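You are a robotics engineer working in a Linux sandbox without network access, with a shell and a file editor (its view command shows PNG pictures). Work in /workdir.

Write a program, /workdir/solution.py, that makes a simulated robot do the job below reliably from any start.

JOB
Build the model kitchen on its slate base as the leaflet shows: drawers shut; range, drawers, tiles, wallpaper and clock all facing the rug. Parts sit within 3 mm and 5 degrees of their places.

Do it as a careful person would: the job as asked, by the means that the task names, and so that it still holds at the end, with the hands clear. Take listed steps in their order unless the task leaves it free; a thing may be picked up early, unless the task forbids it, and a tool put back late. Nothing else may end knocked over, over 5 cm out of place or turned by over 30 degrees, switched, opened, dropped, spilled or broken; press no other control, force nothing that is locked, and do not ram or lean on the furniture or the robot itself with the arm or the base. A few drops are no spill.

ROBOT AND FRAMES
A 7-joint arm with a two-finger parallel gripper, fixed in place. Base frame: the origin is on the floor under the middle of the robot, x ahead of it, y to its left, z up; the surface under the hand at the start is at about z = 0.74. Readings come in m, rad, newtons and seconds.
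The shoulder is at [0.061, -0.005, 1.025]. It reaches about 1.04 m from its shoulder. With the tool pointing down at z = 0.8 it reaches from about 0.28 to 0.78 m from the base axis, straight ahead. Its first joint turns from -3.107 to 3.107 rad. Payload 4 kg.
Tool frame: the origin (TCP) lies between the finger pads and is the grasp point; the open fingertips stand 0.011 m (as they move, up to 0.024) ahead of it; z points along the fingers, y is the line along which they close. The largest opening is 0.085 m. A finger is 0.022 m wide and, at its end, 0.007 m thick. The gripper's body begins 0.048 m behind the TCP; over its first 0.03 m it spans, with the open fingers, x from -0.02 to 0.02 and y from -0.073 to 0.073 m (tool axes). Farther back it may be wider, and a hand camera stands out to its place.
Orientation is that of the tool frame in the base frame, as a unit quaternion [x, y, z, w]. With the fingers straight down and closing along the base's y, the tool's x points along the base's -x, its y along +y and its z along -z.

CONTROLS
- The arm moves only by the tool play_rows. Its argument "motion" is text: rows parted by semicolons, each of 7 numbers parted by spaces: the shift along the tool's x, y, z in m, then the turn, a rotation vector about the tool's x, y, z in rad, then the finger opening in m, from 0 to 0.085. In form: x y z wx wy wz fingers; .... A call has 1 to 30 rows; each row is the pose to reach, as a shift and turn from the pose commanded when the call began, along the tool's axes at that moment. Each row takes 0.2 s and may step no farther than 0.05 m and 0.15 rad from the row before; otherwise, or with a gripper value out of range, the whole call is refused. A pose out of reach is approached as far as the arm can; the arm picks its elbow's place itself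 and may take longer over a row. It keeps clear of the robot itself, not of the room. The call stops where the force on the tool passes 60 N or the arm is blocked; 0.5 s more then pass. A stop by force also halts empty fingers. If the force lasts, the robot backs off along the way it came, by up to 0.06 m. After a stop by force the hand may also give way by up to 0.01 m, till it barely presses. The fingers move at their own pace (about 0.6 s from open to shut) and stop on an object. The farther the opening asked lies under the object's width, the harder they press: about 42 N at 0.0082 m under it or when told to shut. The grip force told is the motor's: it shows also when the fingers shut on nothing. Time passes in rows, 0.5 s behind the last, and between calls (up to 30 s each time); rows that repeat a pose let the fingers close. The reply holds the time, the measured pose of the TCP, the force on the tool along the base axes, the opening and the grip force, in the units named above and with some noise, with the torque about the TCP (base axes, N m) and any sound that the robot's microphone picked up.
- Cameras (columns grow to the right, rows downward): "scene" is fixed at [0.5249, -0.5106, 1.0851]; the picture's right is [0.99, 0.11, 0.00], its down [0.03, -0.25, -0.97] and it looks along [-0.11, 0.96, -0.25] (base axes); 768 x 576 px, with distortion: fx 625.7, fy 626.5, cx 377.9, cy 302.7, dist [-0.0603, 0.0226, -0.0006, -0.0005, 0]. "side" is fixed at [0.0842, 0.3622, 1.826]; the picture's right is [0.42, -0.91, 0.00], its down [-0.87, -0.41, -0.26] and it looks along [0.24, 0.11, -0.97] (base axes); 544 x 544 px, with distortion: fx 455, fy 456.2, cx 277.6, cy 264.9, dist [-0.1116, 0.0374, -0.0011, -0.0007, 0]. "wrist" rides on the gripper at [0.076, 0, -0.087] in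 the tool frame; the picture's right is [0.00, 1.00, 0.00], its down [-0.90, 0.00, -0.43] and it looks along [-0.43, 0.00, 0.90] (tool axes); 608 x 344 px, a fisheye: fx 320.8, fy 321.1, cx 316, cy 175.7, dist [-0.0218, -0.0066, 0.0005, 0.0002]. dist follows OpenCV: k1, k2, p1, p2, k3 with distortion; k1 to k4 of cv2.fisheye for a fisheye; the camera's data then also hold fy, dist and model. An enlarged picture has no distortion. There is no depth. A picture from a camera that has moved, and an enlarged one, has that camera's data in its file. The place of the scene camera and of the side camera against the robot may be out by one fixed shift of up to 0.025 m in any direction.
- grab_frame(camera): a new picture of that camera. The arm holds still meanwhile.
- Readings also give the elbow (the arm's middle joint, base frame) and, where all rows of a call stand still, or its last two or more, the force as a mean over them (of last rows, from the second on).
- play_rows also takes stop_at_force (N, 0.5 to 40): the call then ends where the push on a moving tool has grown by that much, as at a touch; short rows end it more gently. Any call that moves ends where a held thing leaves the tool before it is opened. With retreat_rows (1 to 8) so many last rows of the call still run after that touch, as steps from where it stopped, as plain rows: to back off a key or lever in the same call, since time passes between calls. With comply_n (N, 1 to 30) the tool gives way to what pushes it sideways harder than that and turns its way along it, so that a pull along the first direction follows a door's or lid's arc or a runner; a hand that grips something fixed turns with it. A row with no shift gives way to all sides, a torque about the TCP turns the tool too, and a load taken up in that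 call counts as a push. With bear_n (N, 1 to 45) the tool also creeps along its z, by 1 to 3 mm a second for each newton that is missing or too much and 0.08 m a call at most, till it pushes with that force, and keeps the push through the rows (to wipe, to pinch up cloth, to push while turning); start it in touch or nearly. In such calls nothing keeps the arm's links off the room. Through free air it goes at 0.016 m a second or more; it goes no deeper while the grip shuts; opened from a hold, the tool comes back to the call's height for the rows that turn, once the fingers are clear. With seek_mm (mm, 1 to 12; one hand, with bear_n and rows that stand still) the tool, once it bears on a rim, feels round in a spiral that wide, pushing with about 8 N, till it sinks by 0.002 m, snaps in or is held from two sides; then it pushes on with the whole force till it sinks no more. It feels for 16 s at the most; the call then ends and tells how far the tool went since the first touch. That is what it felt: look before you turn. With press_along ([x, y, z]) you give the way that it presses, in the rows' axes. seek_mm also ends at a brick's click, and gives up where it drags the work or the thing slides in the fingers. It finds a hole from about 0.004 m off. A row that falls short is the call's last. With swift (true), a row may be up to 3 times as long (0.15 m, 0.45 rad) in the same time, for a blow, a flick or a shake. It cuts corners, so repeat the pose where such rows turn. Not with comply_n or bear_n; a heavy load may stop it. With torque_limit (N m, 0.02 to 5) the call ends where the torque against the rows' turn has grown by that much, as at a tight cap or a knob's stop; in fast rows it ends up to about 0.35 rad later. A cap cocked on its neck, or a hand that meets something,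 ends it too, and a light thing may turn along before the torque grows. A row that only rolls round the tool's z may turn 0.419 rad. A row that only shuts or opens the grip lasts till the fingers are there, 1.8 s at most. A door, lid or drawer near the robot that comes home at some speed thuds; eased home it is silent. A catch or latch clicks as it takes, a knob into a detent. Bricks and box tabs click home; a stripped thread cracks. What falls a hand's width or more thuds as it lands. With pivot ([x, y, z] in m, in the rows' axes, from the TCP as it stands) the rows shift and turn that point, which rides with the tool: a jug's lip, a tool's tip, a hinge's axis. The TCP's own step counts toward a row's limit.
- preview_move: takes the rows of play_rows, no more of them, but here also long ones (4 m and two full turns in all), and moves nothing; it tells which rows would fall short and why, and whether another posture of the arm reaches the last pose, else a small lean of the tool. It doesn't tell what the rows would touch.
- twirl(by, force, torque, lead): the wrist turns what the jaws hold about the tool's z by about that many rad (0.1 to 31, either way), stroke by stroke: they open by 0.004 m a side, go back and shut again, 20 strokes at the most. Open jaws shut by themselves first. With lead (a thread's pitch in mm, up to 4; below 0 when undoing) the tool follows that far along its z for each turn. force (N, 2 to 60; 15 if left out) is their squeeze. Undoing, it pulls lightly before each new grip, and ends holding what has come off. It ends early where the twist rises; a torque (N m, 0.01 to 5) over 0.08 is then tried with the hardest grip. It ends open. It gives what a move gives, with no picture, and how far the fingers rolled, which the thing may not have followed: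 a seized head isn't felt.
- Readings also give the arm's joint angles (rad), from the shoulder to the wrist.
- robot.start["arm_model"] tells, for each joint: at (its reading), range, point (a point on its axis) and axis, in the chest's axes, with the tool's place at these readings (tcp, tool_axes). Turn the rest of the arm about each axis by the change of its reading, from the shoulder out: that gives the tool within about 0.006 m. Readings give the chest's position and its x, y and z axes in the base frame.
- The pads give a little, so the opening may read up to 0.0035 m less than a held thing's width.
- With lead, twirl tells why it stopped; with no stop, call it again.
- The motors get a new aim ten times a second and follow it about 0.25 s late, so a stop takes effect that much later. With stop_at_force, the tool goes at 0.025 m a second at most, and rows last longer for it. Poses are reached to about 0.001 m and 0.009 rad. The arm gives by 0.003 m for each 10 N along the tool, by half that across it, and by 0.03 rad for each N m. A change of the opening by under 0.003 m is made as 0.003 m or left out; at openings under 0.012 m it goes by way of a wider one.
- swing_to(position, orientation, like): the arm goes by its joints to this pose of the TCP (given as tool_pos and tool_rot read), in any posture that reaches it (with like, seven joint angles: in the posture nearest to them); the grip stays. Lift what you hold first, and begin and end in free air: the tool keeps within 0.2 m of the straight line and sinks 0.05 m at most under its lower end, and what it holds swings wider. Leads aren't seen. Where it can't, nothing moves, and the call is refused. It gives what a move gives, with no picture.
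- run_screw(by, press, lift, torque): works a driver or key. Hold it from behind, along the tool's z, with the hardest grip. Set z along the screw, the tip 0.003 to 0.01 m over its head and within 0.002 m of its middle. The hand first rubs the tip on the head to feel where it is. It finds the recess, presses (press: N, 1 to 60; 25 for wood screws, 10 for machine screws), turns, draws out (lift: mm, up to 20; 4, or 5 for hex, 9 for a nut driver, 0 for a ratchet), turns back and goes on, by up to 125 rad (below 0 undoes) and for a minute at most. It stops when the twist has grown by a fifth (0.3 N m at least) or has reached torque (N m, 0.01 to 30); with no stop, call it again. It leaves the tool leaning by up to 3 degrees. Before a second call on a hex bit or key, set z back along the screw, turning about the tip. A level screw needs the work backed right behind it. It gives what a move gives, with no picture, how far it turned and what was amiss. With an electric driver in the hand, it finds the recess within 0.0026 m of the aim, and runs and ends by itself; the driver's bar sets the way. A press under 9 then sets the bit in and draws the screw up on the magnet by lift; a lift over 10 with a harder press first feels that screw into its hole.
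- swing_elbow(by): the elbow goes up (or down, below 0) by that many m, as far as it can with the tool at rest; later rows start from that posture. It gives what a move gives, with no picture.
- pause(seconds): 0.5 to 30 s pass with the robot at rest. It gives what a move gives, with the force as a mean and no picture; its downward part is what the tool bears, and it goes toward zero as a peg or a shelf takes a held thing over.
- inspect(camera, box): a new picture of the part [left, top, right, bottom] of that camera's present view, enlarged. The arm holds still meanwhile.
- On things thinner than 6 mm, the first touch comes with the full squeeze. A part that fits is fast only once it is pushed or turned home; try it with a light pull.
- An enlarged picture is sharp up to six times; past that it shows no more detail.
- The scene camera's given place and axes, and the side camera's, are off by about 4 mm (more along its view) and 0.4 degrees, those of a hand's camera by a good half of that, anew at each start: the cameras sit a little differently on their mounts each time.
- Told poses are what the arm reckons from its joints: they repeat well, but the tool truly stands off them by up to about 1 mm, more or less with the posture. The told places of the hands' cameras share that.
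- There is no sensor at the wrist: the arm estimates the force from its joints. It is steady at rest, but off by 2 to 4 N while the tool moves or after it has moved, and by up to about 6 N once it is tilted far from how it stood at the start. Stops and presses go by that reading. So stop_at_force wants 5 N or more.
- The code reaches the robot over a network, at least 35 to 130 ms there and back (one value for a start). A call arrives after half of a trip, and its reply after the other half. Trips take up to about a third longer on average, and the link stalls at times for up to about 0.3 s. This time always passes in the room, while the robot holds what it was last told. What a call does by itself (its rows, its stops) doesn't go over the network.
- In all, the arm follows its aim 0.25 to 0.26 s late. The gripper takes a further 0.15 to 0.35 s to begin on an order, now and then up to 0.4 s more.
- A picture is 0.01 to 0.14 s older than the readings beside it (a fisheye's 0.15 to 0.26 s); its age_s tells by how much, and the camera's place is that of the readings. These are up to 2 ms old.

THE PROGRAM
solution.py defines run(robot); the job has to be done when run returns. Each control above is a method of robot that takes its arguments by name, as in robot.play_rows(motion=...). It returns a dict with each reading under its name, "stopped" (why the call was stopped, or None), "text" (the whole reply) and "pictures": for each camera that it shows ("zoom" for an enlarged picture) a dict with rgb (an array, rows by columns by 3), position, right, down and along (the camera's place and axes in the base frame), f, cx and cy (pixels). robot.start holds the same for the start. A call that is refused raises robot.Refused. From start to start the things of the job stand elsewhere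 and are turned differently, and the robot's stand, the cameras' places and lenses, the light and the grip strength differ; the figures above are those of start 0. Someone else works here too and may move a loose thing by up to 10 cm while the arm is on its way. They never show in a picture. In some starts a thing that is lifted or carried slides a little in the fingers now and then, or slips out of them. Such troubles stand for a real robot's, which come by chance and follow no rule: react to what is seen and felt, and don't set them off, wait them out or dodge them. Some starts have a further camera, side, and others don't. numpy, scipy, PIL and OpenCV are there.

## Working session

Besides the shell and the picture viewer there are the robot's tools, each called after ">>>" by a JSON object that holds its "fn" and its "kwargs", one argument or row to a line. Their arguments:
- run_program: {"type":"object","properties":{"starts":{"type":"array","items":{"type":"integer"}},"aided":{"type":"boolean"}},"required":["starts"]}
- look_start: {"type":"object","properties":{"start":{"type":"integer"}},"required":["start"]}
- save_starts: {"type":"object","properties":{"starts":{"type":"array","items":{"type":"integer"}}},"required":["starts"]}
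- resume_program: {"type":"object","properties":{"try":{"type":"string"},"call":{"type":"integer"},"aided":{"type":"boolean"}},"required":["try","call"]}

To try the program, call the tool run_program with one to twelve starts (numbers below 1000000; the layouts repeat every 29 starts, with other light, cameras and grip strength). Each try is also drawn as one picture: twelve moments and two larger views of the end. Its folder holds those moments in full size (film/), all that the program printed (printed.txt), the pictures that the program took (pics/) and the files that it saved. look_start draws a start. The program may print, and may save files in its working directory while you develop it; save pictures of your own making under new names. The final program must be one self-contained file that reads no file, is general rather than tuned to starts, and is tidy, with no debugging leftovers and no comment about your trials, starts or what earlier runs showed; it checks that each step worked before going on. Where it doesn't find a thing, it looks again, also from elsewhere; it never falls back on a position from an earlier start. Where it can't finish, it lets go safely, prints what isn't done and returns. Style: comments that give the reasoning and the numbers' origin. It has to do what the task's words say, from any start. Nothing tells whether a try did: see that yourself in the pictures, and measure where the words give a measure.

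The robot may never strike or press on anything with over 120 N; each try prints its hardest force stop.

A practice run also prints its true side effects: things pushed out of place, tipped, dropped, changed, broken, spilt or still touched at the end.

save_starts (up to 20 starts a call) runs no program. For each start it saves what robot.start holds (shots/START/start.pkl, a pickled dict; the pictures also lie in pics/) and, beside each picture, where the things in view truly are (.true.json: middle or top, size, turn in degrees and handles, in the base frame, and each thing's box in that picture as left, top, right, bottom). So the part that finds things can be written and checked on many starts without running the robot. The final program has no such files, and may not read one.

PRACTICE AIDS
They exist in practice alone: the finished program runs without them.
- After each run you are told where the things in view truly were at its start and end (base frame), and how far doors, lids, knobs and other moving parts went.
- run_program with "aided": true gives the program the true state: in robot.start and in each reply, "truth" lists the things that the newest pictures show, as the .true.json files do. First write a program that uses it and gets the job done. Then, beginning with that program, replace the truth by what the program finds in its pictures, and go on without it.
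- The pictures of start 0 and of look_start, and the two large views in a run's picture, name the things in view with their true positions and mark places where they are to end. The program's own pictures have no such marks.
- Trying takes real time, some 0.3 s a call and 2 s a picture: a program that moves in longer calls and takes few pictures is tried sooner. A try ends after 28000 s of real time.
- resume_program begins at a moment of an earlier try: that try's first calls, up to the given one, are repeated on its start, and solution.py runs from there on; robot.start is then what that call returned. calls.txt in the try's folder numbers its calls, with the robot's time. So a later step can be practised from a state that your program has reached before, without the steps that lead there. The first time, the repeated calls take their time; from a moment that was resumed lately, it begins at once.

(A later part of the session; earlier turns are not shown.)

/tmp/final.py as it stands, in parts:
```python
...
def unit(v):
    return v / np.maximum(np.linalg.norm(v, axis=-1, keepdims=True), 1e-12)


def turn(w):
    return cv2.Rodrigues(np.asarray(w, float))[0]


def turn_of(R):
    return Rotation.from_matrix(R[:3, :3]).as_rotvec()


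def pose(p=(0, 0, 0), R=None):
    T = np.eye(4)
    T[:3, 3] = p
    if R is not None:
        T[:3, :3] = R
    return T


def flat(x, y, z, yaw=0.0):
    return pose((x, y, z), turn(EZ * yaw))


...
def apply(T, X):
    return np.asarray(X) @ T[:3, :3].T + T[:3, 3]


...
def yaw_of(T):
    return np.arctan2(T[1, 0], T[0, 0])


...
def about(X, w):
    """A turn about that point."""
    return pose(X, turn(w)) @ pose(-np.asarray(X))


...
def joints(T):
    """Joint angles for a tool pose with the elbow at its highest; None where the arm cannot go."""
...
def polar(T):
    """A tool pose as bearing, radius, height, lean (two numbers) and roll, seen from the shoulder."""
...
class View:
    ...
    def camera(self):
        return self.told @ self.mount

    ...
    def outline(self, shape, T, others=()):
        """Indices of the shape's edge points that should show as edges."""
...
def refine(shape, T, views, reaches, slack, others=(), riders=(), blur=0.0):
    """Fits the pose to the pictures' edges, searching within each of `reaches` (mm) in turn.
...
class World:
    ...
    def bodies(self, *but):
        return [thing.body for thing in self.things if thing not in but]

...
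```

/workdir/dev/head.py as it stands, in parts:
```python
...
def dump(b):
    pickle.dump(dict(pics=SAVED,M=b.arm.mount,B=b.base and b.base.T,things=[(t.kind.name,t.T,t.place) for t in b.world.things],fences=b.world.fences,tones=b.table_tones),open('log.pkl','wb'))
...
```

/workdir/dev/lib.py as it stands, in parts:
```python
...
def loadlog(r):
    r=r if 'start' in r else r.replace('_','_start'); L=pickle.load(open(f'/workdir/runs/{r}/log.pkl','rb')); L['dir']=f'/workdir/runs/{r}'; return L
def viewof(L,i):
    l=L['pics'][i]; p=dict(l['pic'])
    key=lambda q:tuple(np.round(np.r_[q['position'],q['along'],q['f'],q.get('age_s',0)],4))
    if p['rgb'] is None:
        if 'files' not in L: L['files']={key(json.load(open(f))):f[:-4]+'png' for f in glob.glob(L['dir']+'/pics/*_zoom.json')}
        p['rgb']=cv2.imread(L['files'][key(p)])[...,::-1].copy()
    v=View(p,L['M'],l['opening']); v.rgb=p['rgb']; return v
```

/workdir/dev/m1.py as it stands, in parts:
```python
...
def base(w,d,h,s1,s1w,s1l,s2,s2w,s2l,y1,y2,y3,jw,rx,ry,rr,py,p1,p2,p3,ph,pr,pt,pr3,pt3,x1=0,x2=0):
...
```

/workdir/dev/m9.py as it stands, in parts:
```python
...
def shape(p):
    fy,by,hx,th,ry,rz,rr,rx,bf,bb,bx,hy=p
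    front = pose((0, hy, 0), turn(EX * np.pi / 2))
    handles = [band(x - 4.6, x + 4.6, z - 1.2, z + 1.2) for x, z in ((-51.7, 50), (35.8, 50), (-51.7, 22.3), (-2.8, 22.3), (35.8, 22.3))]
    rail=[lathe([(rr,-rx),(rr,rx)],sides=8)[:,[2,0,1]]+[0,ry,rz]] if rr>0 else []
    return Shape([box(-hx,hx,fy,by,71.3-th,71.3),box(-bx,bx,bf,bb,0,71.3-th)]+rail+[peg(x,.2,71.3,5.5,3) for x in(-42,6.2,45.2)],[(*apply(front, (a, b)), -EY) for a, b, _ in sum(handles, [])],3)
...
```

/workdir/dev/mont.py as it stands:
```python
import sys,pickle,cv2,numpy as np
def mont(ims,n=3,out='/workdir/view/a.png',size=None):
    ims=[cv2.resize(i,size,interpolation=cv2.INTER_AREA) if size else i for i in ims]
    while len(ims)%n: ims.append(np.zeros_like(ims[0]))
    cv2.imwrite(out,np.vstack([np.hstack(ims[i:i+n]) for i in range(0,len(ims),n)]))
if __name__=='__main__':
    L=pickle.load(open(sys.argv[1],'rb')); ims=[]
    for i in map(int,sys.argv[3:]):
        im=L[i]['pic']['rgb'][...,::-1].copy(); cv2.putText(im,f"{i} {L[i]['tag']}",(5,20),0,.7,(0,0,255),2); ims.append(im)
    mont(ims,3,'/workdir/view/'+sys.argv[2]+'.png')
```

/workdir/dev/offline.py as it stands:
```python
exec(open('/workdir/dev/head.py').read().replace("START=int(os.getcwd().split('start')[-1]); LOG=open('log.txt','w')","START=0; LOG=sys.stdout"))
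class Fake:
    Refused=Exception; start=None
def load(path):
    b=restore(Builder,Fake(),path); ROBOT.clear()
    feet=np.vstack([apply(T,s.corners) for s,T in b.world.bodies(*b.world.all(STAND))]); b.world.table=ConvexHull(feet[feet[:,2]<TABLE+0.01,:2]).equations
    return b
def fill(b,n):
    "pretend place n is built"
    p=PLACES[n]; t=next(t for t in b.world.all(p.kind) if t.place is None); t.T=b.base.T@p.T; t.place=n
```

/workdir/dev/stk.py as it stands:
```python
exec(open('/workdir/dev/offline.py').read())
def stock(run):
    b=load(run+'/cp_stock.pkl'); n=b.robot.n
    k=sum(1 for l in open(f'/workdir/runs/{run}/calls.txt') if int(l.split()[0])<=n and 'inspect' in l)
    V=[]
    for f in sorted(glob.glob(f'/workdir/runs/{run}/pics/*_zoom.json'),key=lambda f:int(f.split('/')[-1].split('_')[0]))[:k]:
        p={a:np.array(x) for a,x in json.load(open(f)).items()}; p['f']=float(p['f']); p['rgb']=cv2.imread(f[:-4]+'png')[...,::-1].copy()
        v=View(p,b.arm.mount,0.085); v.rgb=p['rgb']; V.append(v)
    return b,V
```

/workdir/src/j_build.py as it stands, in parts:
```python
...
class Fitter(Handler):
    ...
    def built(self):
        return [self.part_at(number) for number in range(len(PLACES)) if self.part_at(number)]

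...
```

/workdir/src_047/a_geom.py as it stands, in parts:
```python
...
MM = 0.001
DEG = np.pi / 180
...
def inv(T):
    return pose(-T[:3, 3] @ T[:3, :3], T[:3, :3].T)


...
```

```bash
cd /workdir; for r in runs/048_start*; do echo $r $(grep calibrated $r/log.txt | tail -1 | cut -c1-90); grep "model#" $r/log.txt | tail -10 | sed 's/.*model#[0-9]* //; s/ [-0-9.]*$//' | awk '{printf "%s | ", $0}' | sed 's/ -\?0\.  *\]/]/g; s/  */ /g' | cut -c1-330; echo; done; sed -n '/^def calibrate/,$p' src/c_view.py
```

```text
runs/048_start10 [185] calibrated 16 [-1.62 1.48 -2.22] [-0.09 0.16 0.05] [491.37 30.04 762. ] -90.002
0.75 1926 [-0.68 0.54 ] | 0.69 1347 [0.54 0.14] | 0.76 2424 [-0.44 0.76 ] | 0.74 2370 [0.16 0.04] | 0.73 1741 [-0.33 0.52 ] | 0.79 2196 [ 0.02 -0.2 ] | 0.70 926 [-0.14 0.14 ] | 0.77 1365 [0.23 0.26] | 0.74 1065 [-0.6 0.67 ] | 0.84 812 [0.3 0.33] | 

runs/048_start21 [184] calibrated 17 [-1.7 1.21 3.27] [-0.11 0.06 -0.14] [439.63 281.48 762. ] -89.968
0.71 1541 [-0.07 0. ] | 0.74 1308 [ 0.31 -0.19 ] | 0.75 2420 [-0.27 0.16] | 0.74 2271 [ 0.3 -0.27 ] | 0.72 1598 [0.2 0.23] | 0.72 2013 [ 0.79 -0.17 ] | 0.70 1078 [0.19 0.24] | 0.78 1494 [0.43 0.29] | 0.76 949 [-0.32 0.01] | 0.76 881 [ 0.31 -0.17] | 

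runs/048_start22 [178] calibrated 17 [ 0.74 0.95 -1.84] [-0.15 -0.24 -0.09] [289.98 473.59 762. ] -44.997
0.77 1889 [-0.1 0.29] | 0.76 3667 [ 0.05 0.16] | 0.75 5204 [-0.06 -0.13 ] | 0.83 2310 [ 0.16 -0.23 ] | 0.83 4556 [-0.1 0.02 ] | 0.83 6611 [-0.01 -0.04 ] | 0.86 2492 [0.01 0.08] | 0.84 5086 [0.03 0.05] | 0.82 7540 [ 0.01 -0.08 ] | 

runs/048_start23 [181] calibrated 17 [-0.66 1.36 -8.78] [0.05 0.06 0.24] [467.19 225.07 762. ] -45.078769
0.85 1906 [ 0.91 -0.07 ] | 0.84 1426 [ 0.11 -0.06 ] | 0.84 2489 [ 0.13 0.25] | 0.84 2510 [ 0.16 -0.15] | 0.81 1625 [-0.4 0.24] | 0.81 2283 [-0.01 0.08] | 0.81 945 [-0.29 -0.14] | 0.82 1439 [-0.35 -0.32] | 0.79 1606 [ 0.85 -0.33] | 0.81 851 [-0.47 -0.82 ] | 

runs/048_start24 [177] calibrated 19 [0.13 1.35 3.85] [0.16 0.16 0.1 ] [396.91 298.12 762. ] -44.975270741
0.80 1916 [-0.93 0.19 ] | 0.75 1353 [0.02 0.08] | 0.79 2242 [-0.31 0.19 ] | 0.72 2366 [0.36 0.01] | 0.77 1606 [-0.48 0.33 ] | 0.76 2137 [0.38 0.2 ] | 0.80 956 [-0.49 0.19 ] | 0.80 1297 [0.52 0.29] | 0.80 1144 [-0.47 0.24 ] | 0.77 810 [0.07 0.59] | 

runs/048_start25 [163] calibrated 17 [-1.63 1.02 0.49] [-0.28 0.13 -0.21] [431.38 404.1 762. ] -44.960
0.69 1967 [-1.41 0.21 ] | 0.76 1409 [ 0.67 -0.83] | 0.74 2391 [-2.82 0.26 ] | 0.76 2352 [0.13 0.14] | 0.71 1601 [-3.01 0.52 ] | 0.76 2029 [0.25 0.13] | 0.58 791 [-1.53 1.86 ] | 0.80 1131 [0.2 1.07] | 0.68 1441 [-3.66 0.65] | 0.73 740 [-0.06 1.79 ] | 

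runs/048_start26 [170] calibrated 18 [-0.11 0.6 0.12] [-0.22 0.12 0. ] [396. 366.73 762. ] -44.970
0.87 2646 [-0.03 -0.03] | 0.86 2758 [ 0.92 -0.37] | 0.90 1666 [-0.21 -0.07] | 0.88 2221 [ 0.58 -0.21] | 0.81 2030 [-0.64 0.38] | 0.81 1624 [ 0.21 -0.06] | 0.86 2674 [-0.73 0.51] | 0.86 2735 [ 0.23 0.04] | 0.90 1698 [-0.59 0.35] | 0.88 2219 [ 0.09 0.09] | 

runs/048_start27 [178] calibrated 19 [-0.91 -0.56 3.53] [-0.06 0.1 0.02] [539.43 130.04 762. ] -89.948
0.76 1698 [0.14 0.34] | 0.70 1297 [1.14 0.18] | 0.80 2387 [0.15 0.35] | 0.74 2364 [-0.16 -0.19 ] | 0.78 1600 [-0.14 0.12] | 0.78 2124 [ 0.3 -0.16 ] | 0.79 860 [-0.04 0.35 ] | 0.79 1298 [ 0.12 -0.12 ] | 0.79 1173 [-0.29 0.38 ] | 0.81 934 [0.37 0.1 ] | 

runs/048_start28 [165] calibrated 16 [ 1.2 -0.27 -2.38] [-0.15 0.09 -0.03] [362.09 474.49 762. ] -45.004
0.71 2001 [-0.75 0.59] | 0.61 1264 [1.96 1.42] | 0.70 2290 [-1.02 -0.05] | 0.67 2331 [1.67 0.65] | 0.75 1622 [-1.02 -0.28] | 0.70 2023 [2.78 0.84] | 0.83 885 [-1.04 0.45] | 0.77 1107 [2.4 1.66] | 0.71 1030 [-1.11 0.57] | 0.77 838 [0.96 1.57] | 

runs/048_start4 [160] calibrated 17 [ 1.26 -1.26 -2.43] [0.08 0.13 0.25] [467.66 367.81 762. ] -45.024620
0.75 1783 [0.14 0.02] | 0.83 1383 [-0.08 -0.08 ] | 0.84 2269 [ 0.05 -0.05] | 0.81 2331 [-0.18 -0.04] | 0.80 1655 [-0.06 0.14] | 0.83 2168 [-0.02 -0.06] | 0.70 907 [0.14 0.18] | 0.80 1368 [-0.42 -0.23 ] | 0.70 1173 [-0.34 -0.34] | 0.74 742 [-0.34 -0.44 ] | 

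def calibrate(shape, T, views):
    """Finds how the wrist camera truly sits on its mount, from views of a thing of known height.

    Each view is fitted on its own first, since the mount can be off by 6 mm. Returns the mount,
    the thing's pose and how many views agreed.
    """
    seen = []
    for view in views:
        if len(view.outline(shape, T)) < 0.3 * len(shape.p):
            continue
        shifts = np.array([(x, y, 0) for x in spaced(0.016, 0.002) for y in spaced(0.016, 0.002)])
        poses = [moved(T, EZ * z) for z in (-0.007, 0, 0.007)]
        scores = search(shape, poses, shifts, [view], 0.002)
        k, j = np.unravel_index(scores.argmax(), scores.shape)
        fit, share, _ = refine(shape, moved(poses[k], shifts[j]), [view], (5, 4, 3, 2, 1.5, 1, 1), (0.01,) * 3 + (0.02,) * 3)
        points = shape.p[view.outline(shape, fit)]
        if share > 0.45 and len(points) > 100:
            points = points[::len(points) // 20]
            seen.append((view.told, points, unit(apply(inv(view.camera) @ fit, points))))

    def misses(x):
        out = []
        for told, points, sight in seen:
            Y = apply(inv(told @ pose(x[:3], turn(x[3:6]))) @ flat(*x[6:8], T[2, 3], x[8]), points)
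            out.append(np.cross(Y, sight) / MM)
        return out

    def residuals(x):
        # The mount is good to a few mm and tenths of a degree.
        return np.concatenate([m.ravel() for m in misses(x)] + [x[:3] / 0.01, x[3:6] / 0.01])

    x = least_squares(residuals, [0, 0, 0, 0, 0, 0, *T[:2, 3], yaw_of(T)], loss="soft_l1", f_scale=0.3, x_scale=MM).x
    return pose(x[:3], turn(x[3:6])), flat(*x[6:8], T[2, 3], x[8]), sum(np.abs(m).mean() < 0.4 for m in misses(x))
```

```bash
cd /workdir; cat > /tmp/c1.py <<'EOF'
exec(open('/workdir/dev/offline.py').read())
import sys
log=lambda *a:None
for run,cp in (('048_start25','cp_16'),('048_start28','cp_19')):
    b=load(f'{run}/{cp}.pkl'); L=loadlog(run); idx=[i for i,l in enumerate(L['pics']) if l['tag']=='survey'][-10:]
    firm=[t for t in b.built() if t.kind in (WORKTOP,RANGE,SCONES,LID,CARCASS)]
    riders=[(t.shape,inv(b.base.T)@t.T) for t in firm]; others=b.world.bodies(b.base,*firm)
    print(run,b.arm.mount[:3,3]/MM,turn_of(b.arm.mount)/DEG)
    for i in idx:
        v=viewof(L,i); f=refine(BASE.shape,b.base.T,[v],(5,4,3)+CLOSE_FIT+(0.6,),(4*MM,)*3+(0.01,)*3,others,riders,BLUR)
        D=inv(b.base.T)@f.T; q=joints(v.tool)
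        X=v.eye+v.camera[:3,2]*0.24; d=apply(f.T@inv(b.base.T),X)-X
        print(i,round(f.share,2),round(f.length,1),'cam',d@v.camera[:3,:3]/MM,'world',d/MM,'rot',turn_of(f.T@inv(b.base.T))/DEG,'polar',np.array(polar(v.tool)).round(2),None if q is None else q.round(1))
EOF
python3 /tmp/c1.py
```

```text
048_start25 [-1.63  1.02  0.49] [-0.28  0.13 -0.21]
536 0.78 2.0 cam [ 0.19 -0.75 -2.32] world [-2.18  0.27  1.09] rot [ 0.14  0.07 -0.01] polar [ 1.02  0.51  0.93 -0.22 -0.44  1.84] [1.2 0.4 0.  2.  0.6 0.5 1.2]
537 0.76 1.4 cam [-0.35  0.88 -0.51] world [ 0.55 -0.91  0.15] rot [-0.3  -0.26 -0.21] polar [ 0.81  0.51  0.9   0.68 -0.45  2.05] [ 0.4  0.6  0.   1.9 -1.2  0.9 -2.9]
538 0.75 2.3 cam [ 0.65 -1.82 -2.16] world [-2.86  0.47  0.14] rot [-0.21  0.24 -0.02] polar [ 0.87  0.51  0.94 -0.22 -0.34  2.3 ] [1.  0.4 0.  1.8 0.4 0.7 1.8]
539 0.77 2.4 cam [ 0.2   0.25 -0.5 ] world [ 0.12 -0.19  0.55] rot [-0.4  -0.08 -0.23] polar [ 0.66  0.52  0.91  0.65 -0.25  2.51] [ 0.3  0.7  0.   1.7 -0.8  1.  -2.9]
540 0.7 1.6 cam [ 1.7  -1.68 -1.63] world [-2.76  0.8  -0.31] rot [-0.35  0.41 -0.04] polar [ 0.72  0.52  0.94 -0.22 -0.35  2.77] [0.9 0.4 0.  1.8 0.4 0.7 2.3]
541 0.76 2.2 cam [ 0.42  0.17 -0.37] world [-0.07  0.07  0.58] rot [-0.5  -0.13 -0.14] polar [ 0.52  0.54  0.92  0.63 -0.15  2.97] [ 0.2  0.7  0.   1.5 -0.7  1.2 -2.6]
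542 0.62 0.8 cam [ 0.17  0.11 -8.22] world [-5.84 -1.79  5.51] rot [ 1.88 -1.14  0.6 ] polar [ 0.77  0.55  1.04 -0.21 -0.34  2.77] [0.9 0.4 0.  1.5 0.3 1.  2.5]
543 0.82 1.2 cam [ 1.14  0.5  -0.85] world [-0.11  0.3   1.47] rot [ 0.1  -0.28 -0.05] polar [ 0.58  0.57  1.02  0.63 -0.16  2.97] [ 0.2  0.7  0.   1.2 -0.7  1.4 -2.8]
544 0.69 1.4 cam [ 1.83 -1.61 -2.39] world [-3.41  0.12 -0.09] rot [0.25 0.17 0.19] polar [ 1.02  0.57  1.03 -0.42 -0.21  2.72] [1.3 0.5 0.  1.3 0.5 1.3 2.3]
545 0.77 0.8 cam [ 2.15  0.22 -0.92] world [-1.25  0.94  1.76] rot [ 0.3  -0.52  0.16] polar [ 0.82  0.56  1.03  0.43 -0.31  2.92] [ 0.6  0.5  0.   1.4 -0.6  1.1 -2.9]
048_start28 [ 1.2  -0.27 -2.38] [-0.15  0.09 -0.03]
336 0.74 2.0 cam [ 1.39 -0.8  -0.39] world [-1.29 -0.8  -0.64] rot [-0.17  0.38  0.02] polar [ 1.28  0.6   0.92 -0.6   0.03 -2.96] [1.6 0.9 0.  1.  0.6 1.5 2.9]
337 0.74 1.3 cam [-1.41  0.52 -1.88] world [ 1.02 -1.25  1.79] rot [-0.45 -0.02 -0.21] polar [ 1.14  0.54  0.93 -0.   -0.45 -2.82] [ 1.1  0.4  0.   1.9  0.   0.4 -2.8]
338 0.75 2.4 cam [ 1.37 -1.43 -0.31] world [-1.18 -1.12 -1.16] rot [-0.5   0.57 -0.05] polar [ 1.15  0.55  0.92 -0.63 -0.16 -2.97] [1.5 0.7 0.  1.4 0.7 1.2 2.6]
339 0.75 2.4 cam [-0.99 -0.47 -1.08] world [ 0.98 -0.93  0.73] rot [-0.44 -0.04 -0.29] polar [ 1.01  0.52  0.93 -0.   -0.45 -2.36] [ 1.   0.4  0.   1.9  0.   0.4 -2.4]
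340 0.72 1.7 cam [ 1.75 -1.21 -0.47] world [-1.28 -1.49 -0.95] rot [-0.4   0.39 -0.1 ] polar [ 1.01  0.53  0.91 -0.65 -0.25 -2.51] [1.4 0.7 0.  1.6 0.8 1.  2.9]
341 0.77 2.3 cam [-1.67  0.79 -1.06] world [ 1.53 -0.9   1.17] rot [-0.4  -0.17 -0.14] polar [ 0.8   0.52  0.94  0.22 -0.34 -2.77] [ 0.6  0.4  0.   1.8 -0.4  0.7 -2.3]
342 0.81 1.0 cam [ 1.52 -0.55 -0.48] world [-1.48 -0.19 -0.79] rot [-0.25  0.17  0.27] polar [ 1.03  0.58  1.02 -0.63 -0.16 -2.96] [1.4 0.7 0.  1.2 0.7 1.4 2.8]
343 0.82 1.3 cam [-0.71  0.95 -0.69] world [ 0.79 -0.16  1.11] rot [-0.06 -0.38 -0.19] polar [ 0.84  0.56  1.04  0.22 -0.34 -2.78] [ 0.7  0.4  0.   1.5 -0.3  1.  -2.5]
344 0.73 1.0 cam [ 1.98 -0.91  1.22] world [-0.69 -0.07 -2.4 ] rot [-0.51 -0.14 -0.29] polar [ 1.22  0.6   1.01 -0.63 -0.17 -2.96] [1.5 0.7 0.  1.1 0.7 1.4 2.9]
345 0.85 0.9 cam [-0.77  0.81 -0.73] world [0.36 0.16 1.27] rot [-0.32 -0.42 -0.65] polar [ 1.09  0.56  1.03 -0.01 -0.45 -2.36] [ 1.1  0.3  0.   1.6  0.   0.8 -2.4]
```

```bash
cd /workdir; sed -n 1,135p src/b_arm.py; python3 - <<'EOF'
import pickle,numpy as np
np.set_printoptions(precision=4,suppress=True,linewidth=200)
s=pickle.load(open('/workdir/shots/25/start.pkl','rb')); print(s['arm_model']); print(s['joint angles'],s['chest position'])
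EOF
```

```text
# ---------------------------------------------------------------- the arm and its hand

TABLE = 0.740
# Link lengths as robot.start["arm_model"] gives them: upper arm, forearm, wrist to TCP.
SHOULDER = np.array([0.06, 0.0, 1.0247])
UPPER_ARM, FOREARM, HAND = 0.4208, 0.3143, 0.3095
REACH = 0.722  # of the wrist; leaves the elbow bent by 20 degrees, clear of the stretched posture
MAST = 1.55  # rad; beyond this turn of the first joint the elbow has to dodge the mast on the robot's stand
WIDE_OPEN = 0.085
DOWN = np.diag([1.0, -1.0, -1.0])  # fingers straight down, camera towards +x
CAMERA = pose((0.076, 0, -0.087), turn(EY * -0.4444) @ turn(EZ * np.pi / 2))  # in the tool frame


def joints(T):
    """Joint angles for a tool pose with the elbow at its highest; None where the arm cannot go."""
    w = T[:3, 3] - HAND * T[:3, 2] - SHOULDER
    d = np.linalg.norm(w)
    if d > REACH or np.hypot(w[0], w[1]) < 0.23 or d < 0.27:
        return None
    q1 = np.arctan2(w[1], w[0])
    q4 = np.arccos((d * d - UPPER_ARM ** 2 - FOREARM ** 2) / (2 * UPPER_ARM * FOREARM))
    q2 = np.arccos(w[2] / d) - np.arctan2(FOREARM * np.sin(q4), UPPER_ARM + FOREARM * np.cos(q4))
    W = (turn(EZ * q1) @ turn(EY * (q2 + q4))).T @ T[:3, :3]
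    q5, q6, q7 = -np.arctan2(W[1, 2], W[0, 2]), np.arccos(np.clip(W[2, 2], -1, 1)), -np.arctan2(-W[2, 1], W[2, 0])
    # Joint 6 ends at 2.04 and joint 7 at 3.05. The shoulder would flip over near q2 = 0, and the wrist
    # where the hand does not bend down from the forearm.
    if q2 < 0.05 or q6 * np.cos(q5) < 0.3 or q6 > 1.97 or abs(q7) > 2.95:
        return None
    return np.array([q1, q2, 0.0, q4, q5, q6, q7])


def fingertip(opening):
    """How far the fingertips stand ahead of the TCP: they swing on links 57 mm long."""
    return 0.0243 - 0.965 * (0.0569 - np.sqrt(0.05715 ** 2 - (opening / 2 - 0.005) ** 2))


def prism(x, outline):
    """A (y, z) outline drawn out from -x to x."""
    return np.array([(s * x, y, z) for s in (1, -1) for y, z in outline], float)


@functools.lru_cache(None)
def hand_shape(millimetres):
    """Fingers, linkage, body, camera and last arm link at that opening, as measured in pictures."""
    y, tip = millimetres / 2, fingertip(millimetres * MM) / MM
    crank_y, crank_z = np.interp(millimetres, (0, 30, 85), (62, 67, 70)), -np.interp(millimetres, (0, 30, 85), (63, 70, 90))
    finger = [prism(11, [(y, tip), (y + 7, tip), (y + 7, tip - 37.5), (y, tip - 37.5)]),
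              prism(7.5, [(y + 7, tip - 6), (y + 13.5, tip - 7), (y + 17, tip - 38), (y + 7, tip - 38)]),
              prism(14, [(y + 5, tip - 38), (y + 14, tip - 33), (y + 31, tip - 41), (crank_y, crank_z),
                         (crank_y, crank_z - 14), (35, -105), (10, -60)]),
              prism(19.5, [(y + 3, tip - 49), (y + 16, tip - 46), (28, -75), (6, -62)])]
    body = [box(-20, 20, -36, 36, -100, -48), lathe([(39, -150), (39, -92)], sides=10),
            lathe([(47, -370), (47, -150)], sides=10), box(-55, -30, -18, 18, -120, -80),
            box(32, 77, -43, 43, -162, -137)]
    camera = box(35, 98, -18, 18, -120, -80)
    seen = finger + [f * [1, -1, 1] for f in finger] + body[:1]
    return Shape(seen + body[1:] + [camera], step=5), Shape(seen, step=50)


def hand(opening):
    return hand_shape(round(opening / MM))[0]


class Arm:
    """The robot's calls in terms of tool poses in the base frame."""

    def __init__(self, robot):
        self.robot, self.lens = robot, robot.start["pictures"]["wrist"]
        self.mount = np.eye(4)  # where the wrist camera truly sits, against its told place
        self.offset = np.zeros(3)  # of the camera's told place against the tool's; up to 1 mm
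        self.tag = ""  # DEV
        self.note(robot.start)
        self.aim, self.grip, self.stop = self.tool, WIDE_OPEN, None

    def note(self, reply):
        self.reply, self.opening = reply, reply["opening"]
        self.tool = pose(reply["tool_pos"] + self.offset, Rotation.from_quat(reply["tool_rot"]).as_matrix())
        self.force = np.array(reply.get("mean force", reply["wrist_force"]))
        for key in set(reply) - KNOWN:  # DEV
            log("  REPLY", key, reply[key])  # DEV

    def pause(self, seconds=0.5):
        self.note(self.robot.pause(seconds=seconds))

    def follow(self, poses, stride=0.035, pressing=False, **options):
        """Goes through the poses in straight lines; tells whether it got to the end.

        Rows count from the commanded pose, so that is tracked here; only after a stop, or where
        the arm could not reach, is it taken anew from the readings. An arm that meets something
        gives like a spring and keeps its aim; a pressing one is meant to.
        """
        rows, last = [], self.aim
        for T in poses:
            far, angle = apart(last, T)
            count = int(max(1, np.ceil(far / stride), np.ceil(angle / 0.12)))
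            rows += [between(last, T, (k + 1) / count) for k in range(count)]
            last = T
        # 16 rows keep a call's turn under 2 rad, where rotation vectors still step evenly.
        for first in range(0, len(rows), 16):
            steps = [inv(self.aim) @ T for T in rows[first:first + 16]]
            motion = ";".join(" ".join(f"{v:.6f}" for v in (*D[:3, 3], *turn_of(D), self.grip)) for D in steps)
            self.note(self.robot.play_rows(motion=motion, **options))
            end = self.aim @ steps[-1]
            self.aim, self.stop = pose(end[:3, 3], turn(turn_of(end))), self.reply["stopped"]
            if self.stop or not (pressing or self.arrived()):
                log("  short", self.stop, np.round(apart(self.tool, self.aim), 4), self.force)  # DEV
                reached = not self.stop and "short by" not in self.reply["text"]
                self.pause()
                if self.stop or not self.arrived():
                    sprung = reached and np.linalg.norm(self.force) > 3.5
                    self.aim, self.stop = self.aim if sprung else self.tool, self.stop or "short of its aim"
                    return False
        return True

    def arrived(self):
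        far, angle = apart(self.tool, self.aim)
        return far < 4 * MM and angle < 0.03

        self.grip = float(np.clip(opening, 0, WIDE_OPEN))
        self.note(self.robot.play_rows(motion=f"0 0 0 0 0 0 {self.grip:.4f}"))

    def pixel(self, X):
        """Where points show in the fisheye picture."""
        Y = apply(inv(self.tool @ CAMERA), X)
        r = np.maximum(np.hypot(Y[..., 0], Y[..., 1]), 1e-9)
        angle = np.arctan2(r, Y[..., 2])
        return (self.lens["f"] * angle / r)[..., None] * Y[..., :2] + [self.lens["cx"], self.lens["cy"]]

    def picture(self, X=None, half=1.0):
        """An enlarged picture of what lies within `half` (m) of the point X, or of the middle."""
        self.pause()  # the picture is 0.2 s old, and the arm takes a while over its last millimetre
        size = np.array(self.lens["rgb"].shape[1::-1])
{'at': [1.51076, 0.34802, -0.01239, 1.41441, 0.00314, 1.37462, 1.61443], 'range': [[-3.05433, 3.05433], [-2.19911, 2.19911], [-3.05433, 3.05433], [0.03491, 2.53073], [-3.05433, 3.05433], [-2.04204, 2.04204], [-3.05433, 3.05433]], 'point': [[0.06, 0.0, -0.1284], [0.0654, -0.0003, 0.0], [0.076, 0.0709, 0.1978], [0.074, 0.1429, 0.3956], [0.0773, 0.3476, 0.3559], [0.0821, 0.4514, 0.3357], [0.0818, 0.4522, 0.1682]], 'axis': [[0.0, 0.0, 1.0], [-0.9982, 0.0599, 0.0], [-0.0204, -0.3405, -0.94], [-0.9988, 0.0484, 0.0042], [-0.0467, -0.9806, 0.1905], [-0.9989, 0.0478, 0.0011], [0.0008, -0.0045, 1.0]], 'slides': [False, False, False, False, False, False, False], 'tcp': [0.0817, 0.4528, 0.0262], 'tool_axes': [[-1.0, 0.0041, 0.0009], [0.0041, 1.0, 0.0045], [-0.0008, 0.0045, -1.0]]}
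[1.511, 0.347, -0.012, 1.414, 0.003, 1.375, 1.614] [0.0001, 0.0, 1.0247]
```

```bash
cd /workdir; cat > dev/cal.py <<'EOF'
exec(open('/workdir/dev/stk.py').read())
log=lambda *a:None
def ik(T):
    w = T[:3, 3] - HAND * T[:3, 2] - SHOULDER; d=np.linalg.norm(w)
    q1 = np.arctan2(w[1], w[0]); q4 = np.arccos(np.clip((d * d - UPPER_ARM ** 2 - FOREARM ** 2) / (2 * UPPER_ARM * FOREARM),-1,1))
    q2 = np.arccos(w[2] / d) - np.arctan2(FOREARM * np.sin(q4), UPPER_ARM + FOREARM * np.cos(q4))
    return q1,q2,q4,w+SHOULDER
def axes(T):
    q1,q2,q4,W=ik(T); R=turn(EZ*q1); ua=R@turn(EY*q2)@EZ; fa=R@turn(EY*(q2+q4))@EZ; E=SHOULDER+UPPER_ARM*ua
    return [(SHOULDER,EZ),(SHOULDER,R@EY),(SHOULDER,ua),(E,R@EY),(W,fa),(W,unit(np.cross(fa,T[:3,2]))),(W,T[:3,2])]
def observe(b,v,B,riders=(),others=()):
    if len(v.outline(BASE.shape,B,others))<0.2*len(BASE.shape.p): return None
    f=refine(BASE.shape,B,[v],(5,4,3,2,1.5,1,0.8,0.6),(0.01,)*3+(0.02,)*3,others,riders,BLUR)
    pts=BASE.shape.p[v.outline(BASE.shape,f.T,others)]
    if f.share<0.6 or len(pts)<100: return None
    pts=pts[::len(pts)//20]
    return dict(told=v.told,pts=pts,sight=unit(apply(inv(v.camera)@f.T,pts)),ax=axes(v.tool),tool=v.tool,share=f.share)
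def gather(run):
    b,V=stock(run); O=[]
    for v in V:
        o=observe(b,v,b.base.T)
        if o: O.append(dict(o,g=0))
    B0=b.base.T; M=b.arm.mount.copy(); L=loadlog(run)
    cp=sorted(glob.glob(f'/workdir/runs/{run}/cp_[0-9]*.pkl'),key=lambda f:int(f.split('_')[-1][:-4]))[-1]
    b=load(run+'/'+cp.split('/')[-1]); idx=[i for i,l in enumerate(L['pics']) if l['tag']=='survey'][-10:]
    firm=[t for t in b.built() if t.kind in (WORKTOP,RANGE,CARCASS)]
    for i in idx[:6]:
        o=observe(b,viewof(L,i),b.base.T,[(t.shape,inv(b.base.T)@t.T) for t in firm],b.world.bodies(b.base,*firm))
        if o: O.append(dict(o,g=1))
    return dict(O=O,B=[B0,b.base.T],M=M)
if __name__=='__main__':
    for run in sys.argv[1:]:
        pickle.dump(gather(run),open(f'/tmp/cal_{run}.pkl','wb'))
EOF
(python3 dev/cal.py 048_start25 048_start10 048_start23 048_start27 & python3 dev/cal.py 048_start28 048_start24 048_start4 048_start21; wait) ; cat > /tmp/c2.py <<'EOF'
__name__='x'
exec(open('/workdir/dev/cal.py').read())
def cam(o,x):
    T=o['told']
    for (p,a),d in list(zip(o['ax'],x[6:13]))[::-1]: T=about(p,a*d)@T
    return T@pose(x[:3],turn(x[3:6]))
def miss(o,x,B):
    k=13+3*o['g']; Y=apply(inv(cam(o,x))@flat(*x[k:k+2],B[o['g']][2,3],x[k+2]),o['pts']); return np.cross(Y,o['sight'])/MM
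def fitx(O,B,sj,x0=None):
    x0=np.r_[np.zeros(13),B[0][:2,3],yaw_of(B[0]),B[1][:2,3],yaw_of(B[1])]
    r=lambda x:np.concatenate([miss(o,x,B).ravel() for o in O]+[x[:3]/0.01,x[3:6]/0.01,x[6:13]/sj,(x[13:]-x0[13:])/0.1])
    return least_squares(r,x0,loss='soft_l1',f_scale=0.3,x_scale=MM).x
def test(O,B,x):
    T=[o for o in O if o['g']==1]
    y=least_squares(lambda y:np.concatenate([miss(o,np.r_[x[:16],y],B).ravel() for o in T]),x[16:],x_scale=MM).x
    return np.array([np.sqrt((miss(o,np.r_[x[:16],y],B)**2).sum(1).mean()) for o in T])
for f in sorted(glob.glob('/tmp/cal_*.pkl')):
    D=pickle.load(open(f,'rb')); O,B=D['O'],D['B']; S=[o for o in O if o['g']==0]; print(f,len(S),len(O)-len(S))
    for name,OO,sj in (('mount/stock',S,1e-7),('mount/all',O,1e-7),('joint/stock',S,0.004),('joint/all',O,0.004)):
        x=fitx(OO,B,sj); rs=np.array([np.sqrt((miss(o,x,B)**2).sum(1).mean()) for o in S])
        print('  ',name,x[:3]/MM,x[3:6]/DEG,x[6:13]/DEG if sj>1e-6 else '','stock',round(np.median(rs),2),round(rs.max(),2),'survey',test(O,B,x))
EOF
python3 /tmp/c2.py
```

```text
/tmp/cal_048_start10.pkl 19 5
   mount/stock [-1.7   1.49 -2.25] [-0.09  0.17  0.06]  stock 0.33 0.66 survey [0.64 0.52 0.56 0.32 0.58]
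   mount/all [-1.75  1.44 -2.23] [-0.1   0.18  0.05]  stock 0.33 0.66 survey [0.62 0.51 0.56 0.31 0.57]
   joint/stock [-1.63  1.47 -2.1 ] [-0.09  0.16  0.09] [ 0.    0.01  0.02 -0.03 -0.07  0.04  0.  ] stock 0.22 0.66 survey [0.35 0.38 0.36 0.35 0.37]
   joint/all [-1.57  1.35 -1.91] [-0.1   0.15  0.07] [-0.   -0.03 -0.    0.01 -0.05  0.04  0.  ] stock 0.22 0.65 survey [0.26 0.22 0.23 0.29 0.23]
/tmp/cal_048_start21.pkl 36 5
   mount/stock [-1.81  1.08  3.21] [-0.13  0.07 -0.17]  stock 0.36 2.39 survey [0.6  0.49 0.34 0.43 0.46]
   mount/all [-1.84  1.04  3.25] [-0.13  0.07 -0.17]  stock 0.35 2.39 survey [0.59 0.49 0.34 0.42 0.46]
   joint/stock [-1.34  0.94  3.57] [-0.13 -0.02 -0.07] [ 0.   -0.05 -0.11  0.   -0.07  0.05 -0.01] stock 0.24 2.23 survey [0.8  0.41 0.17 0.39 0.27]
   joint/all [-1.36  0.85  3.66] [-0.15 -0.01 -0.07] [ 0.   -0.06 -0.09  0.01 -0.07  0.04 -0.01] stock 0.24 2.22 survey [0.78 0.4  0.16 0.36 0.24]
/tmp/cal_048_start23.pkl 21 5
   mount/stock [-0.8   1.17 -8.36] [0.01 0.1  0.24]  stock 0.47 0.99 survey [0.61 0.27 0.33 0.44 0.24]
   mount/all [-0.76  1.21 -8.37] [0.01 0.09 0.24]  stock 0.46 0.97 survey [0.61 0.27 0.32 0.43 0.23]
   joint/stock [-0.83  1.01 -8.38] [0.02 0.11 0.16] [-0.   -0.1   0.09 -0.01  0.11 -0.06  0.01] stock 0.17 0.45 survey [0.23 0.14 0.29 0.25 0.21]
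   joint/all [-0.82  0.88 -8.16] [0.02 0.1  0.16] [-0.   -0.13  0.07 -0.01  0.1  -0.06  0.01] stock 0.17 0.47 survey [0.15 0.12 0.21 0.2  0.15]
/tmp/cal_048_start24.pkl 19 4
   mount/stock [0.05 1.38 3.91] [0.16 0.18 0.1 ]  stock 0.27 0.66 survey [0.78 0.34 0.55 0.46]
   mount/all [0.01 1.38 3.92] [0.16 0.18 0.09]  stock 0.27 0.66 survey [0.77 0.34 0.54 0.45]
   joint/stock [0.1  1.5  3.78] [0.17 0.17 0.14] [ 0.    0.03 -0.11  0.01 -0.05 -0.    0.01] stock 0.23 0.55 survey [0.53 0.31 0.48 0.46]
   joint/all [0.11 1.18 4.37] [0.15 0.16 0.13] [ 0.   -0.08 -0.11  0.06 -0.03  0.01  0.01] stock 0.2 0.55 survey [0.23 0.14 0.28 0.22]
/tmp/cal_048_start25.pkl 36 5
   mount/stock [-2.17  0.85  0.51] [-0.26  0.2  -0.19]  stock 0.47 1.84 survey [0.46 1.41 1.47 1.57 1.55]
   mount/all [-2.14  0.84  0.56] [-0.26  0.2  -0.18]  stock 0.46 1.83 survey [0.45 1.41 1.47 1.57 1.55]
   joint/stock [-1.41  1.09  1.35] [-0.19  0.04 -0.06] [ 0.   -0.05  0.15 -0.02 -0.2   0.18 -0.01] stock 0.28 1.46 survey [0.81 0.63 0.37 0.72 0.42]
   joint/all [-1.34  1.    1.4 ] [-0.21  0.03 -0.05] [-0.   -0.06  0.17 -0.   -0.22  0.16 -0.01] stock 0.28 1.46 survey [0.81 0.57 0.27 0.68 0.41]
/tmp/cal_048_start27.pkl 28 5
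   mount/stock [-1.02 -0.6   3.47] [-0.06  0.12  0.03]  stock 0.28 0.64 survey [0.85 0.34 0.45 0.3  0.34]
   mount/all [-1.06 -0.62  3.49] [-0.06  0.12  0.03]  stock 0.28 0.63 survey [0.84 0.34 0.45 0.3  0.34]
   joint/stock [-0.86 -0.74  3.66] [-0.09  0.09  0.06] [ 0.   -0.05 -0.01  0.08 -0.05 -0.02  0.  ] stock 0.27 0.6 survey [1.09 0.32 0.68 0.24 0.45]
   joint/all [-0.93 -0.86  3.82] [-0.09  0.1   0.05] [ 0.   -0.07  0.05  0.06 -0.04 -0.02  0.  ] stock 0.26 0.6 survey [0.94 0.24 0.51 0.24 0.3 ]
/tmp/cal_048_start28.pkl 20 5
   mount/stock [ 0.96 -0.22 -2.19] [-0.13  0.13  0.02]  stock 0.5 1.15 survey [1.44 1.48 1.3  1.36 2.25]
   mount/all [ 0.87 -0.13 -2.24] [-0.12  0.14  0.02]  stock 0.51 1.09 survey [1.42 1.48 1.3  1.36 2.24]
   joint/stock [ 1.13  0.01 -2.14] [-0.06  0.09  0.12] [ 0.    0.05 -0.02 -0.08 -0.16  0.19  0.01] stock 0.26 0.55 survey [0.59 0.5  0.56 0.35 0.68]
   joint/all [ 1.12 -0.42 -1.56] [-0.09  0.09  0.14] [ 0.   -0.06 -0.04 -0.   -0.19  0.19  0.01] stock 0.3 0.55 survey [0.3  0.26 0.3  0.2  0.31]
/tmp/cal_048_start4.pkl 19 5
   mount/stock [ 1.25 -1.24 -2.43] [0.09 0.14 0.23]  stock 0.25 0.6 survey [0.4  0.11 0.21 0.17 0.2 ]
   mount/all [ 1.25 -1.25 -2.4 ] [0.08 0.14 0.23]  stock 0.25 0.59 survey [0.4  0.11 0.21 0.17 0.2 ]
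   joint/stock [ 1.18 -1.11 -2.55] [0.1  0.15 0.22] [ 0.    0.06 -0.03 -0.09  0.01  0.04  0.01] stock 0.21 0.49 survey [0.39 0.1  0.16 0.17 0.25]
   joint/all [ 1.16 -1.15 -2.53] [0.1  0.16 0.22] [-0.    0.05  0.   -0.08  0.02  0.04  0.01] stock 0.22 0.48 survey [0.35 0.1  0.12 0.15 0.23]
```

```bash
cd /workdir; cat > /tmp/c3.py <<'EOF'
exec(open('/workdir/dev/lib.py').read())
np.set_printoptions(precision=2,suppress=True,linewidth=200)
S=[pickle.load(open(f'/workdir/shots/{k}/start.pkl','rb')) for k in range(29)]
def fk(m,q,chest):
    M=np.eye(4)
    for p,a,d in zip(m['point'],m['axis'],np.array(q)-m['at']): M=M@about(np.array(p),unit(np.array(a))*d)
    return chest@M@pose(m['tcp'],np.array(m['tool_axes']).T)
for k,s in enumerate(S[:29:2]):
    T=pose(s['tool_pos'],Rotation.from_quat(s['tool_rot']).as_matrix()); p=s['pictures']['wrist']
    C=pose(p['position'],np.array([p[k] for k in('right','down','along')]).T); D=inv(T@CAMERA)@C
    ch=pose(s['chest position'],np.array(s['chest axes']).T)
    E=inv(T)@fk(S[0]['arm_model'],s['joint angles'],ch); F=inv(T)@fk(s['arm_model'],s['joint angles'],ch)
    print(k,(inv(T)@C)[:3,3]/MM,turn_of(D)/DEG,'| fk0',E[:3,3]/MM,turn_of(E)/DEG,'| own',F[:3,3]/MM,np.array(s['chest position'])*1000)
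print(sorted(S[0].keys()))
EOF
python3 /tmp/c3.py; sed -n '/^def polar/,/^def from_polar/p;/^def from_polar/,/^$/p' src/*.py; sed -n '/^def about/,/^$/p;/^def turn(/,/^$/p' src/a_geom.py
```

```text
0 [ 75.9   0.6 -86.5] [-0.   -0.01 -0.01] | fk0 [ 0.56 -0.23  0.61] [ 0.11  0.04 -0.01] | own [ 0.56 -0.23  0.61] [  -0.2    0.1 1024.7]
1 [ 75.8    1.17 -86.4 ] [-0.04 -0.04  0.04] | fk0 [ 0.3  -0.01  0.18] [ 0.03  0.   -0.05] | own [ 0.21 -0.06  0.05] [  -0.2   -0.1 1024.8]
2 [ 74.9   0.4 -86.4] [-0.03 -0.01  0.02] | fk0 [0.16 0.48 0.3 ] [ 0.02  0.01 -0.06] | own [0.09 0.46 0.27] [   0.     0.  1024.8]
3 [ 75.76  -0.75 -86.8 ] [ 0.06  0.03 -0.11] | fk0 [ 0.14 -0.03 -0.1 ] [ 0.02  0.08 -0.  ] | own [ 0.15  0.02 -0.12] [  -0.1    0.  1024.8]
4 [ 76.    0.8 -86.6] [-0.    0.02  0.08] | fk0 [-0.55 -0.07 -0.55] [-0.04  0.01  0.19] | own [-0.58 -0.11 -0.6 ] [   0.    -0.1 1025. ]
5 [ 75.   -0.2 -86.4] [-0.03 -0.03  0.12] | fk0 [-0.19  0.1   0.39] [-0.01 -0.01  0.1 ] | own [-0.27  0.09  0.34] [   0.1   -0.1 1024.7]
6 [ 74.8   -0.05 -86.4 ] [0.   0.05 0.03] | fk0 [-0.03  0.1   0.09] [-0.05  0.03  0.05] | own [-0.12  0.06  0.05] [  -0.1    0.  1024.9]
7 [ 75.     0.05 -86.8 ] [-0.06  0.01 -0.02] | fk0 [ 0.26 -0.64 -0.07] [ 0.12  0.02 -0.05] | own [ 0.24 -0.67 -0.07] [  -0.     0.  1024.9]
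8 [ 74.9   0.2 -86.7] [-0.01 -0.09 -0.01] | fk0 [ 0.52  0.08 -0.05] [ 0.04  0.08 -0.  ] | own [ 0.52  0.07 -0.1 ] [   0.   -0. 1025.]
9 [ 75.    0.1 -86.5] [-0.06 -0.    0.05] | fk0 [-0.06  0.06 -0.14] [-0.09 -0.01  0.15] | own [-0.09  0.02 -0.21] [   0.1   -0.2 1024.8]
10 [ 76.73  -0.43 -86.25] [-0.06 -0.09 -0.08] | fk0 [0.45 0.42 0.19] [0.   0.04 0.02] | own [0.41 0.35 0.16] [   0.    -0.  1024.8]
11 [ 76.1  -0.5 -86.5] [-0.05  0.    0.07] | fk0 [ 0.11 -0.13  0.38] [ 0.01  0.02 -0.02] | own [ 0.14 -0.16  0.33] [  -0.     0.1 1025. ]
12 [ 74.93   0.42 -86.55] [ 0.06 -0.07  0.15] | fk0 [0.07 0.03 0.08] [0.03 0.06 0.06] | own [0.08 0.   0.08] [   0.1    0.1 1024.9]
13 [ 75.5  -1.  -86.4] [ 0.07  0.02 -0.04] | fk0 [-0.19 -0.07  0.81] [-0.01  0.08 -0.05] | own [-0.29 -0.09  0.79] [   0.1    0.1 1024.7]
14 [ 75.5  -0.9 -86.5] [-0.07 -0.04  0.04] | fk0 [ 0.28 -0.44  0.22] [ 0.05  0.03 -0.06] | own [ 0.26 -0.37  0.21] [   0.1   -0.2 1024.9]
['arm_model', 'chest axes', 'chest position', 'elbow', 'ft_torque', 'grasp_force', 'joint angles', 'opening', 'pictures', 'stopped', 'text', 'time_s', 'tool_pos', 'tool_rot', 'wrist_force']
def polar(T):
    """A tool pose as bearing, radius, height, lean (two numbers) and roll, seen from the shoulder."""
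    x, y, _ = T[:3, 3] - SHOULDER
    bearing = np.arctan2(y, x)
    R = turn(EZ * -bearing) @ T[:3, :3]
    lean = unit(np.cross(-EZ, R[:, 2])) * np.arccos(np.clip(-R[2, 2], -1, 1))
    return np.array([bearing, np.hypot(x, y), T[2, 3], lean[0], lean[1], yaw_of(turn(-lean) @ R)])


def from_polar(c):
def from_polar(c):
    R = turn(EZ * c[0]) @ turn([c[3], c[4], 0]) @ turn(EZ * c[5]) @ DOWN
    return pose((SHOULDER[0] + c[1] * np.cos(c[0]), SHOULDER[1] + c[1] * np.sin(c[0]), c[2]), R)

def turn(w):
    return cv2.Rodrigues(np.asarray(w, float))[0]

def about(X, w):
    """A turn about that point."""
    return pose(X, turn(w)) @ pose(-np.asarray(X))
```

```bash
cd /workdir; cat > /tmp/c4.py <<'EOF'
exec(open('/workdir/dev/lib.py').read())
for run in ('048_start25','048_start28'):
    L=loadlog(run); print(run)
    for n in (0,1,2,5,8,9,10,11,13,14,15,16):
        st=pickle.load(open(f'/workdir/runs/{run}/cp_{n}.pkl','rb')); r=st['arm']['reply']
        T=pose(r['tool_pos'],Rotation.from_quat(r['tool_rot']).as_matrix())
        Cs=[pose(l['pic']['position'],np.array([l['pic'][k] for k in('right','down','along')]).T) for l in L['pics']]
        C=min(Cs,key=lambda C:np.linalg.norm((T@CAMERA-C)[:3,3])); D=inv(T@CAMERA)@C
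        print(n,(inv(T)@C)[:3,3]/MM,T[:3,:3].T@(C[:3,:3]@turn_of(D))/DEG,'world',st['arm']['offset']/MM,np.array(r['joint angles']).round(1))
EOF
python3 /tmp/c4.py
```

```text
048_start25
0 [ 76.3   -0.62 -86.46] [-0.06 -0.06  0.01] world [-0.54 -0.24 -0.46] [ 0.9  0.8 -0.2  1.2  0.1  1.2  1.3]
1 [ 74.93  -0.49 -86.32] [ 0.04  0.02 -0.04] world [-1.09 -0.39 -0.7 ] [ 0.8  0.7  0.3  1.2 -0.2  1.2  0.3]
2 [ 74.8   -0.61 -86.78] [ 0.02 -0.05 -0.05] world [-1.13 -0.32 -0.77] [ 1.4  0.5  0.4  2.2 -0.2  0.  -0.2]
5 [ 74.86  -0.62 -86.96] [-0.03 -0.04  0.04] world [-1.19 -0.3  -0.58] [ 0.4  0.5 -0.2  2.2  0.3 -0.  -0.1]
8 [ 74.91  -0.3  -86.48] [-0.05 -0.04  0.05] world [-1.01 -0.61 -0.47] [ 1.1  0.7  0.2  1.2 -0.1  1.3 -0.1]
9 [ 74.77  -0.65 -86.57] [-0.03  0.04  0.05] world [-1.31 -0.33 -0.49] [ 0.8  0.7  0.2  1.2 -0.2  1.2  0.2]
10 [ 76.52   0.25 -87.85] [0.2  0.01 0.06] world [-0.81 -0.52 -0.61] [ 0.9  0.7  0.1  1.3 -0.   1.2  1.6]
11 [ 76.17  -0.69 -86.21] [-0.03 -0.12  0.06] world [-0.63 -0.37 -0.63] [ 0.8  0.7 -0.2  1.2  0.1  1.3  1.1]
13 [ 75.85  -0.39 -86.36] [ 0.05 -0.    0.05] world [-0.43 -0.3  -0.66] [ 0.5  0.7 -0.3  1.3  0.   1.2  1.4]
14 [ 75.81   0.81 -86.67] [ 0.05  0.06 -0.02] world [-0.74  0.19 -0.39] [ 0.7  0.4  0.3  1.5 -0.4  1.2 -1.9]
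15 [ 76.54  -0.5  -86.64] [-0.03 -0.06  0.01] world [-0.46 -0.15 -0.52] [ 0.5  0.4  0.6  1.8 -1.   1.4 -2.7]
16 [ 76.01  -0.51 -86.5 ] [ 0.02 -0.06  0.16] world [-0.62 -0.45 -0.4 ] [ 0.9  0.8 -0.   0.9  0.   1.5  1.2]
048_start28
0 [ 75.71   0.66 -86.48] [-0.09  0.01 -0.02] world [ 0.39 -0.78 -0.53] [ 1.3  0.8  0.3  1.1 -0.3  1.3 -0.2]
1 [ 76.19   0.47 -86.52] [0.01 0.02 0.1 ] world [-0.07 -0.37 -0.5 ] [ 0.9  0.7  0.1  1.3 -0.1  1.2 -1.5]
2 [ 75.48   0.64 -86.67] [-0.04  0.   -0.02] world [ 0.32 -0.72 -0.55] [ 1.8  0.6  0.6  2.  -0.2  0.2 -0.4]
5 [ 75.29   0.83 -86.49] [-0.04  0.07  0.02] world [ 0.46 -0.77 -0.82] [ 0.9  0.5  0.1  2.2  0.  -0.  -0.1]
8 [ 75.7    0.82 -86.23] [-0.02 -0.01  0.12] world [ 0.27 -0.7  -0.77] [ 1.2  0.8  0.2  1.  -0.1  1.3 -0.3]
9 [ 75.57   1.   -86.44] [0.01 0.02 0.1 ] world [ 0.32 -0.88 -0.59] [ 1.   0.7  0.3  1.2 -0.2  1.2  0.1]
10 [ 75.22  -0.08 -87.33] [ 0.07 -0.08  0.07] world [ 0.85 -1.26 -0.2 ] [ 0.8  0.7 -0.1  1.3 -0.1  1.1  1.5]
11 [ 74.74  -0.22 -86.27] [-0.08 -0.09  0.02] world [ 0.57 -1.27 -0.62] [ 0.9  0.8 -0.3  1.1  0.2  1.3  0.9]
13 [ 74.67   0.34 -86.69] [-0.09 -0.04  0.1 ] world [ 0.95 -0.93 -0.61] [ 0.6  0.7 -0.3  1.3 -0.1  1.1  1.3]
14 [ 76.68  -0.28 -86.41] [-0.    0.09  0.05] world [ 0.6  -0.56 -0.77] [ 1.1  0.4  0.2  1.4 -0.1  1.1 -2.3]
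15 [ 74.76  -0.38 -87.33] [-0.12 -0.11 -0.02] world [ 0.9  -0.98 -0.68] [-0.1  0.4 -0.3  2.  -1.1  1.   2.9]
16 [ 75.33   0.73 -86.62] [-0.08  0.01  0.14] world [ 0.31 -0.79 -0.55] [ 1.2  0.6  0.2  1.2 -0.1  1.1  0. ]
```

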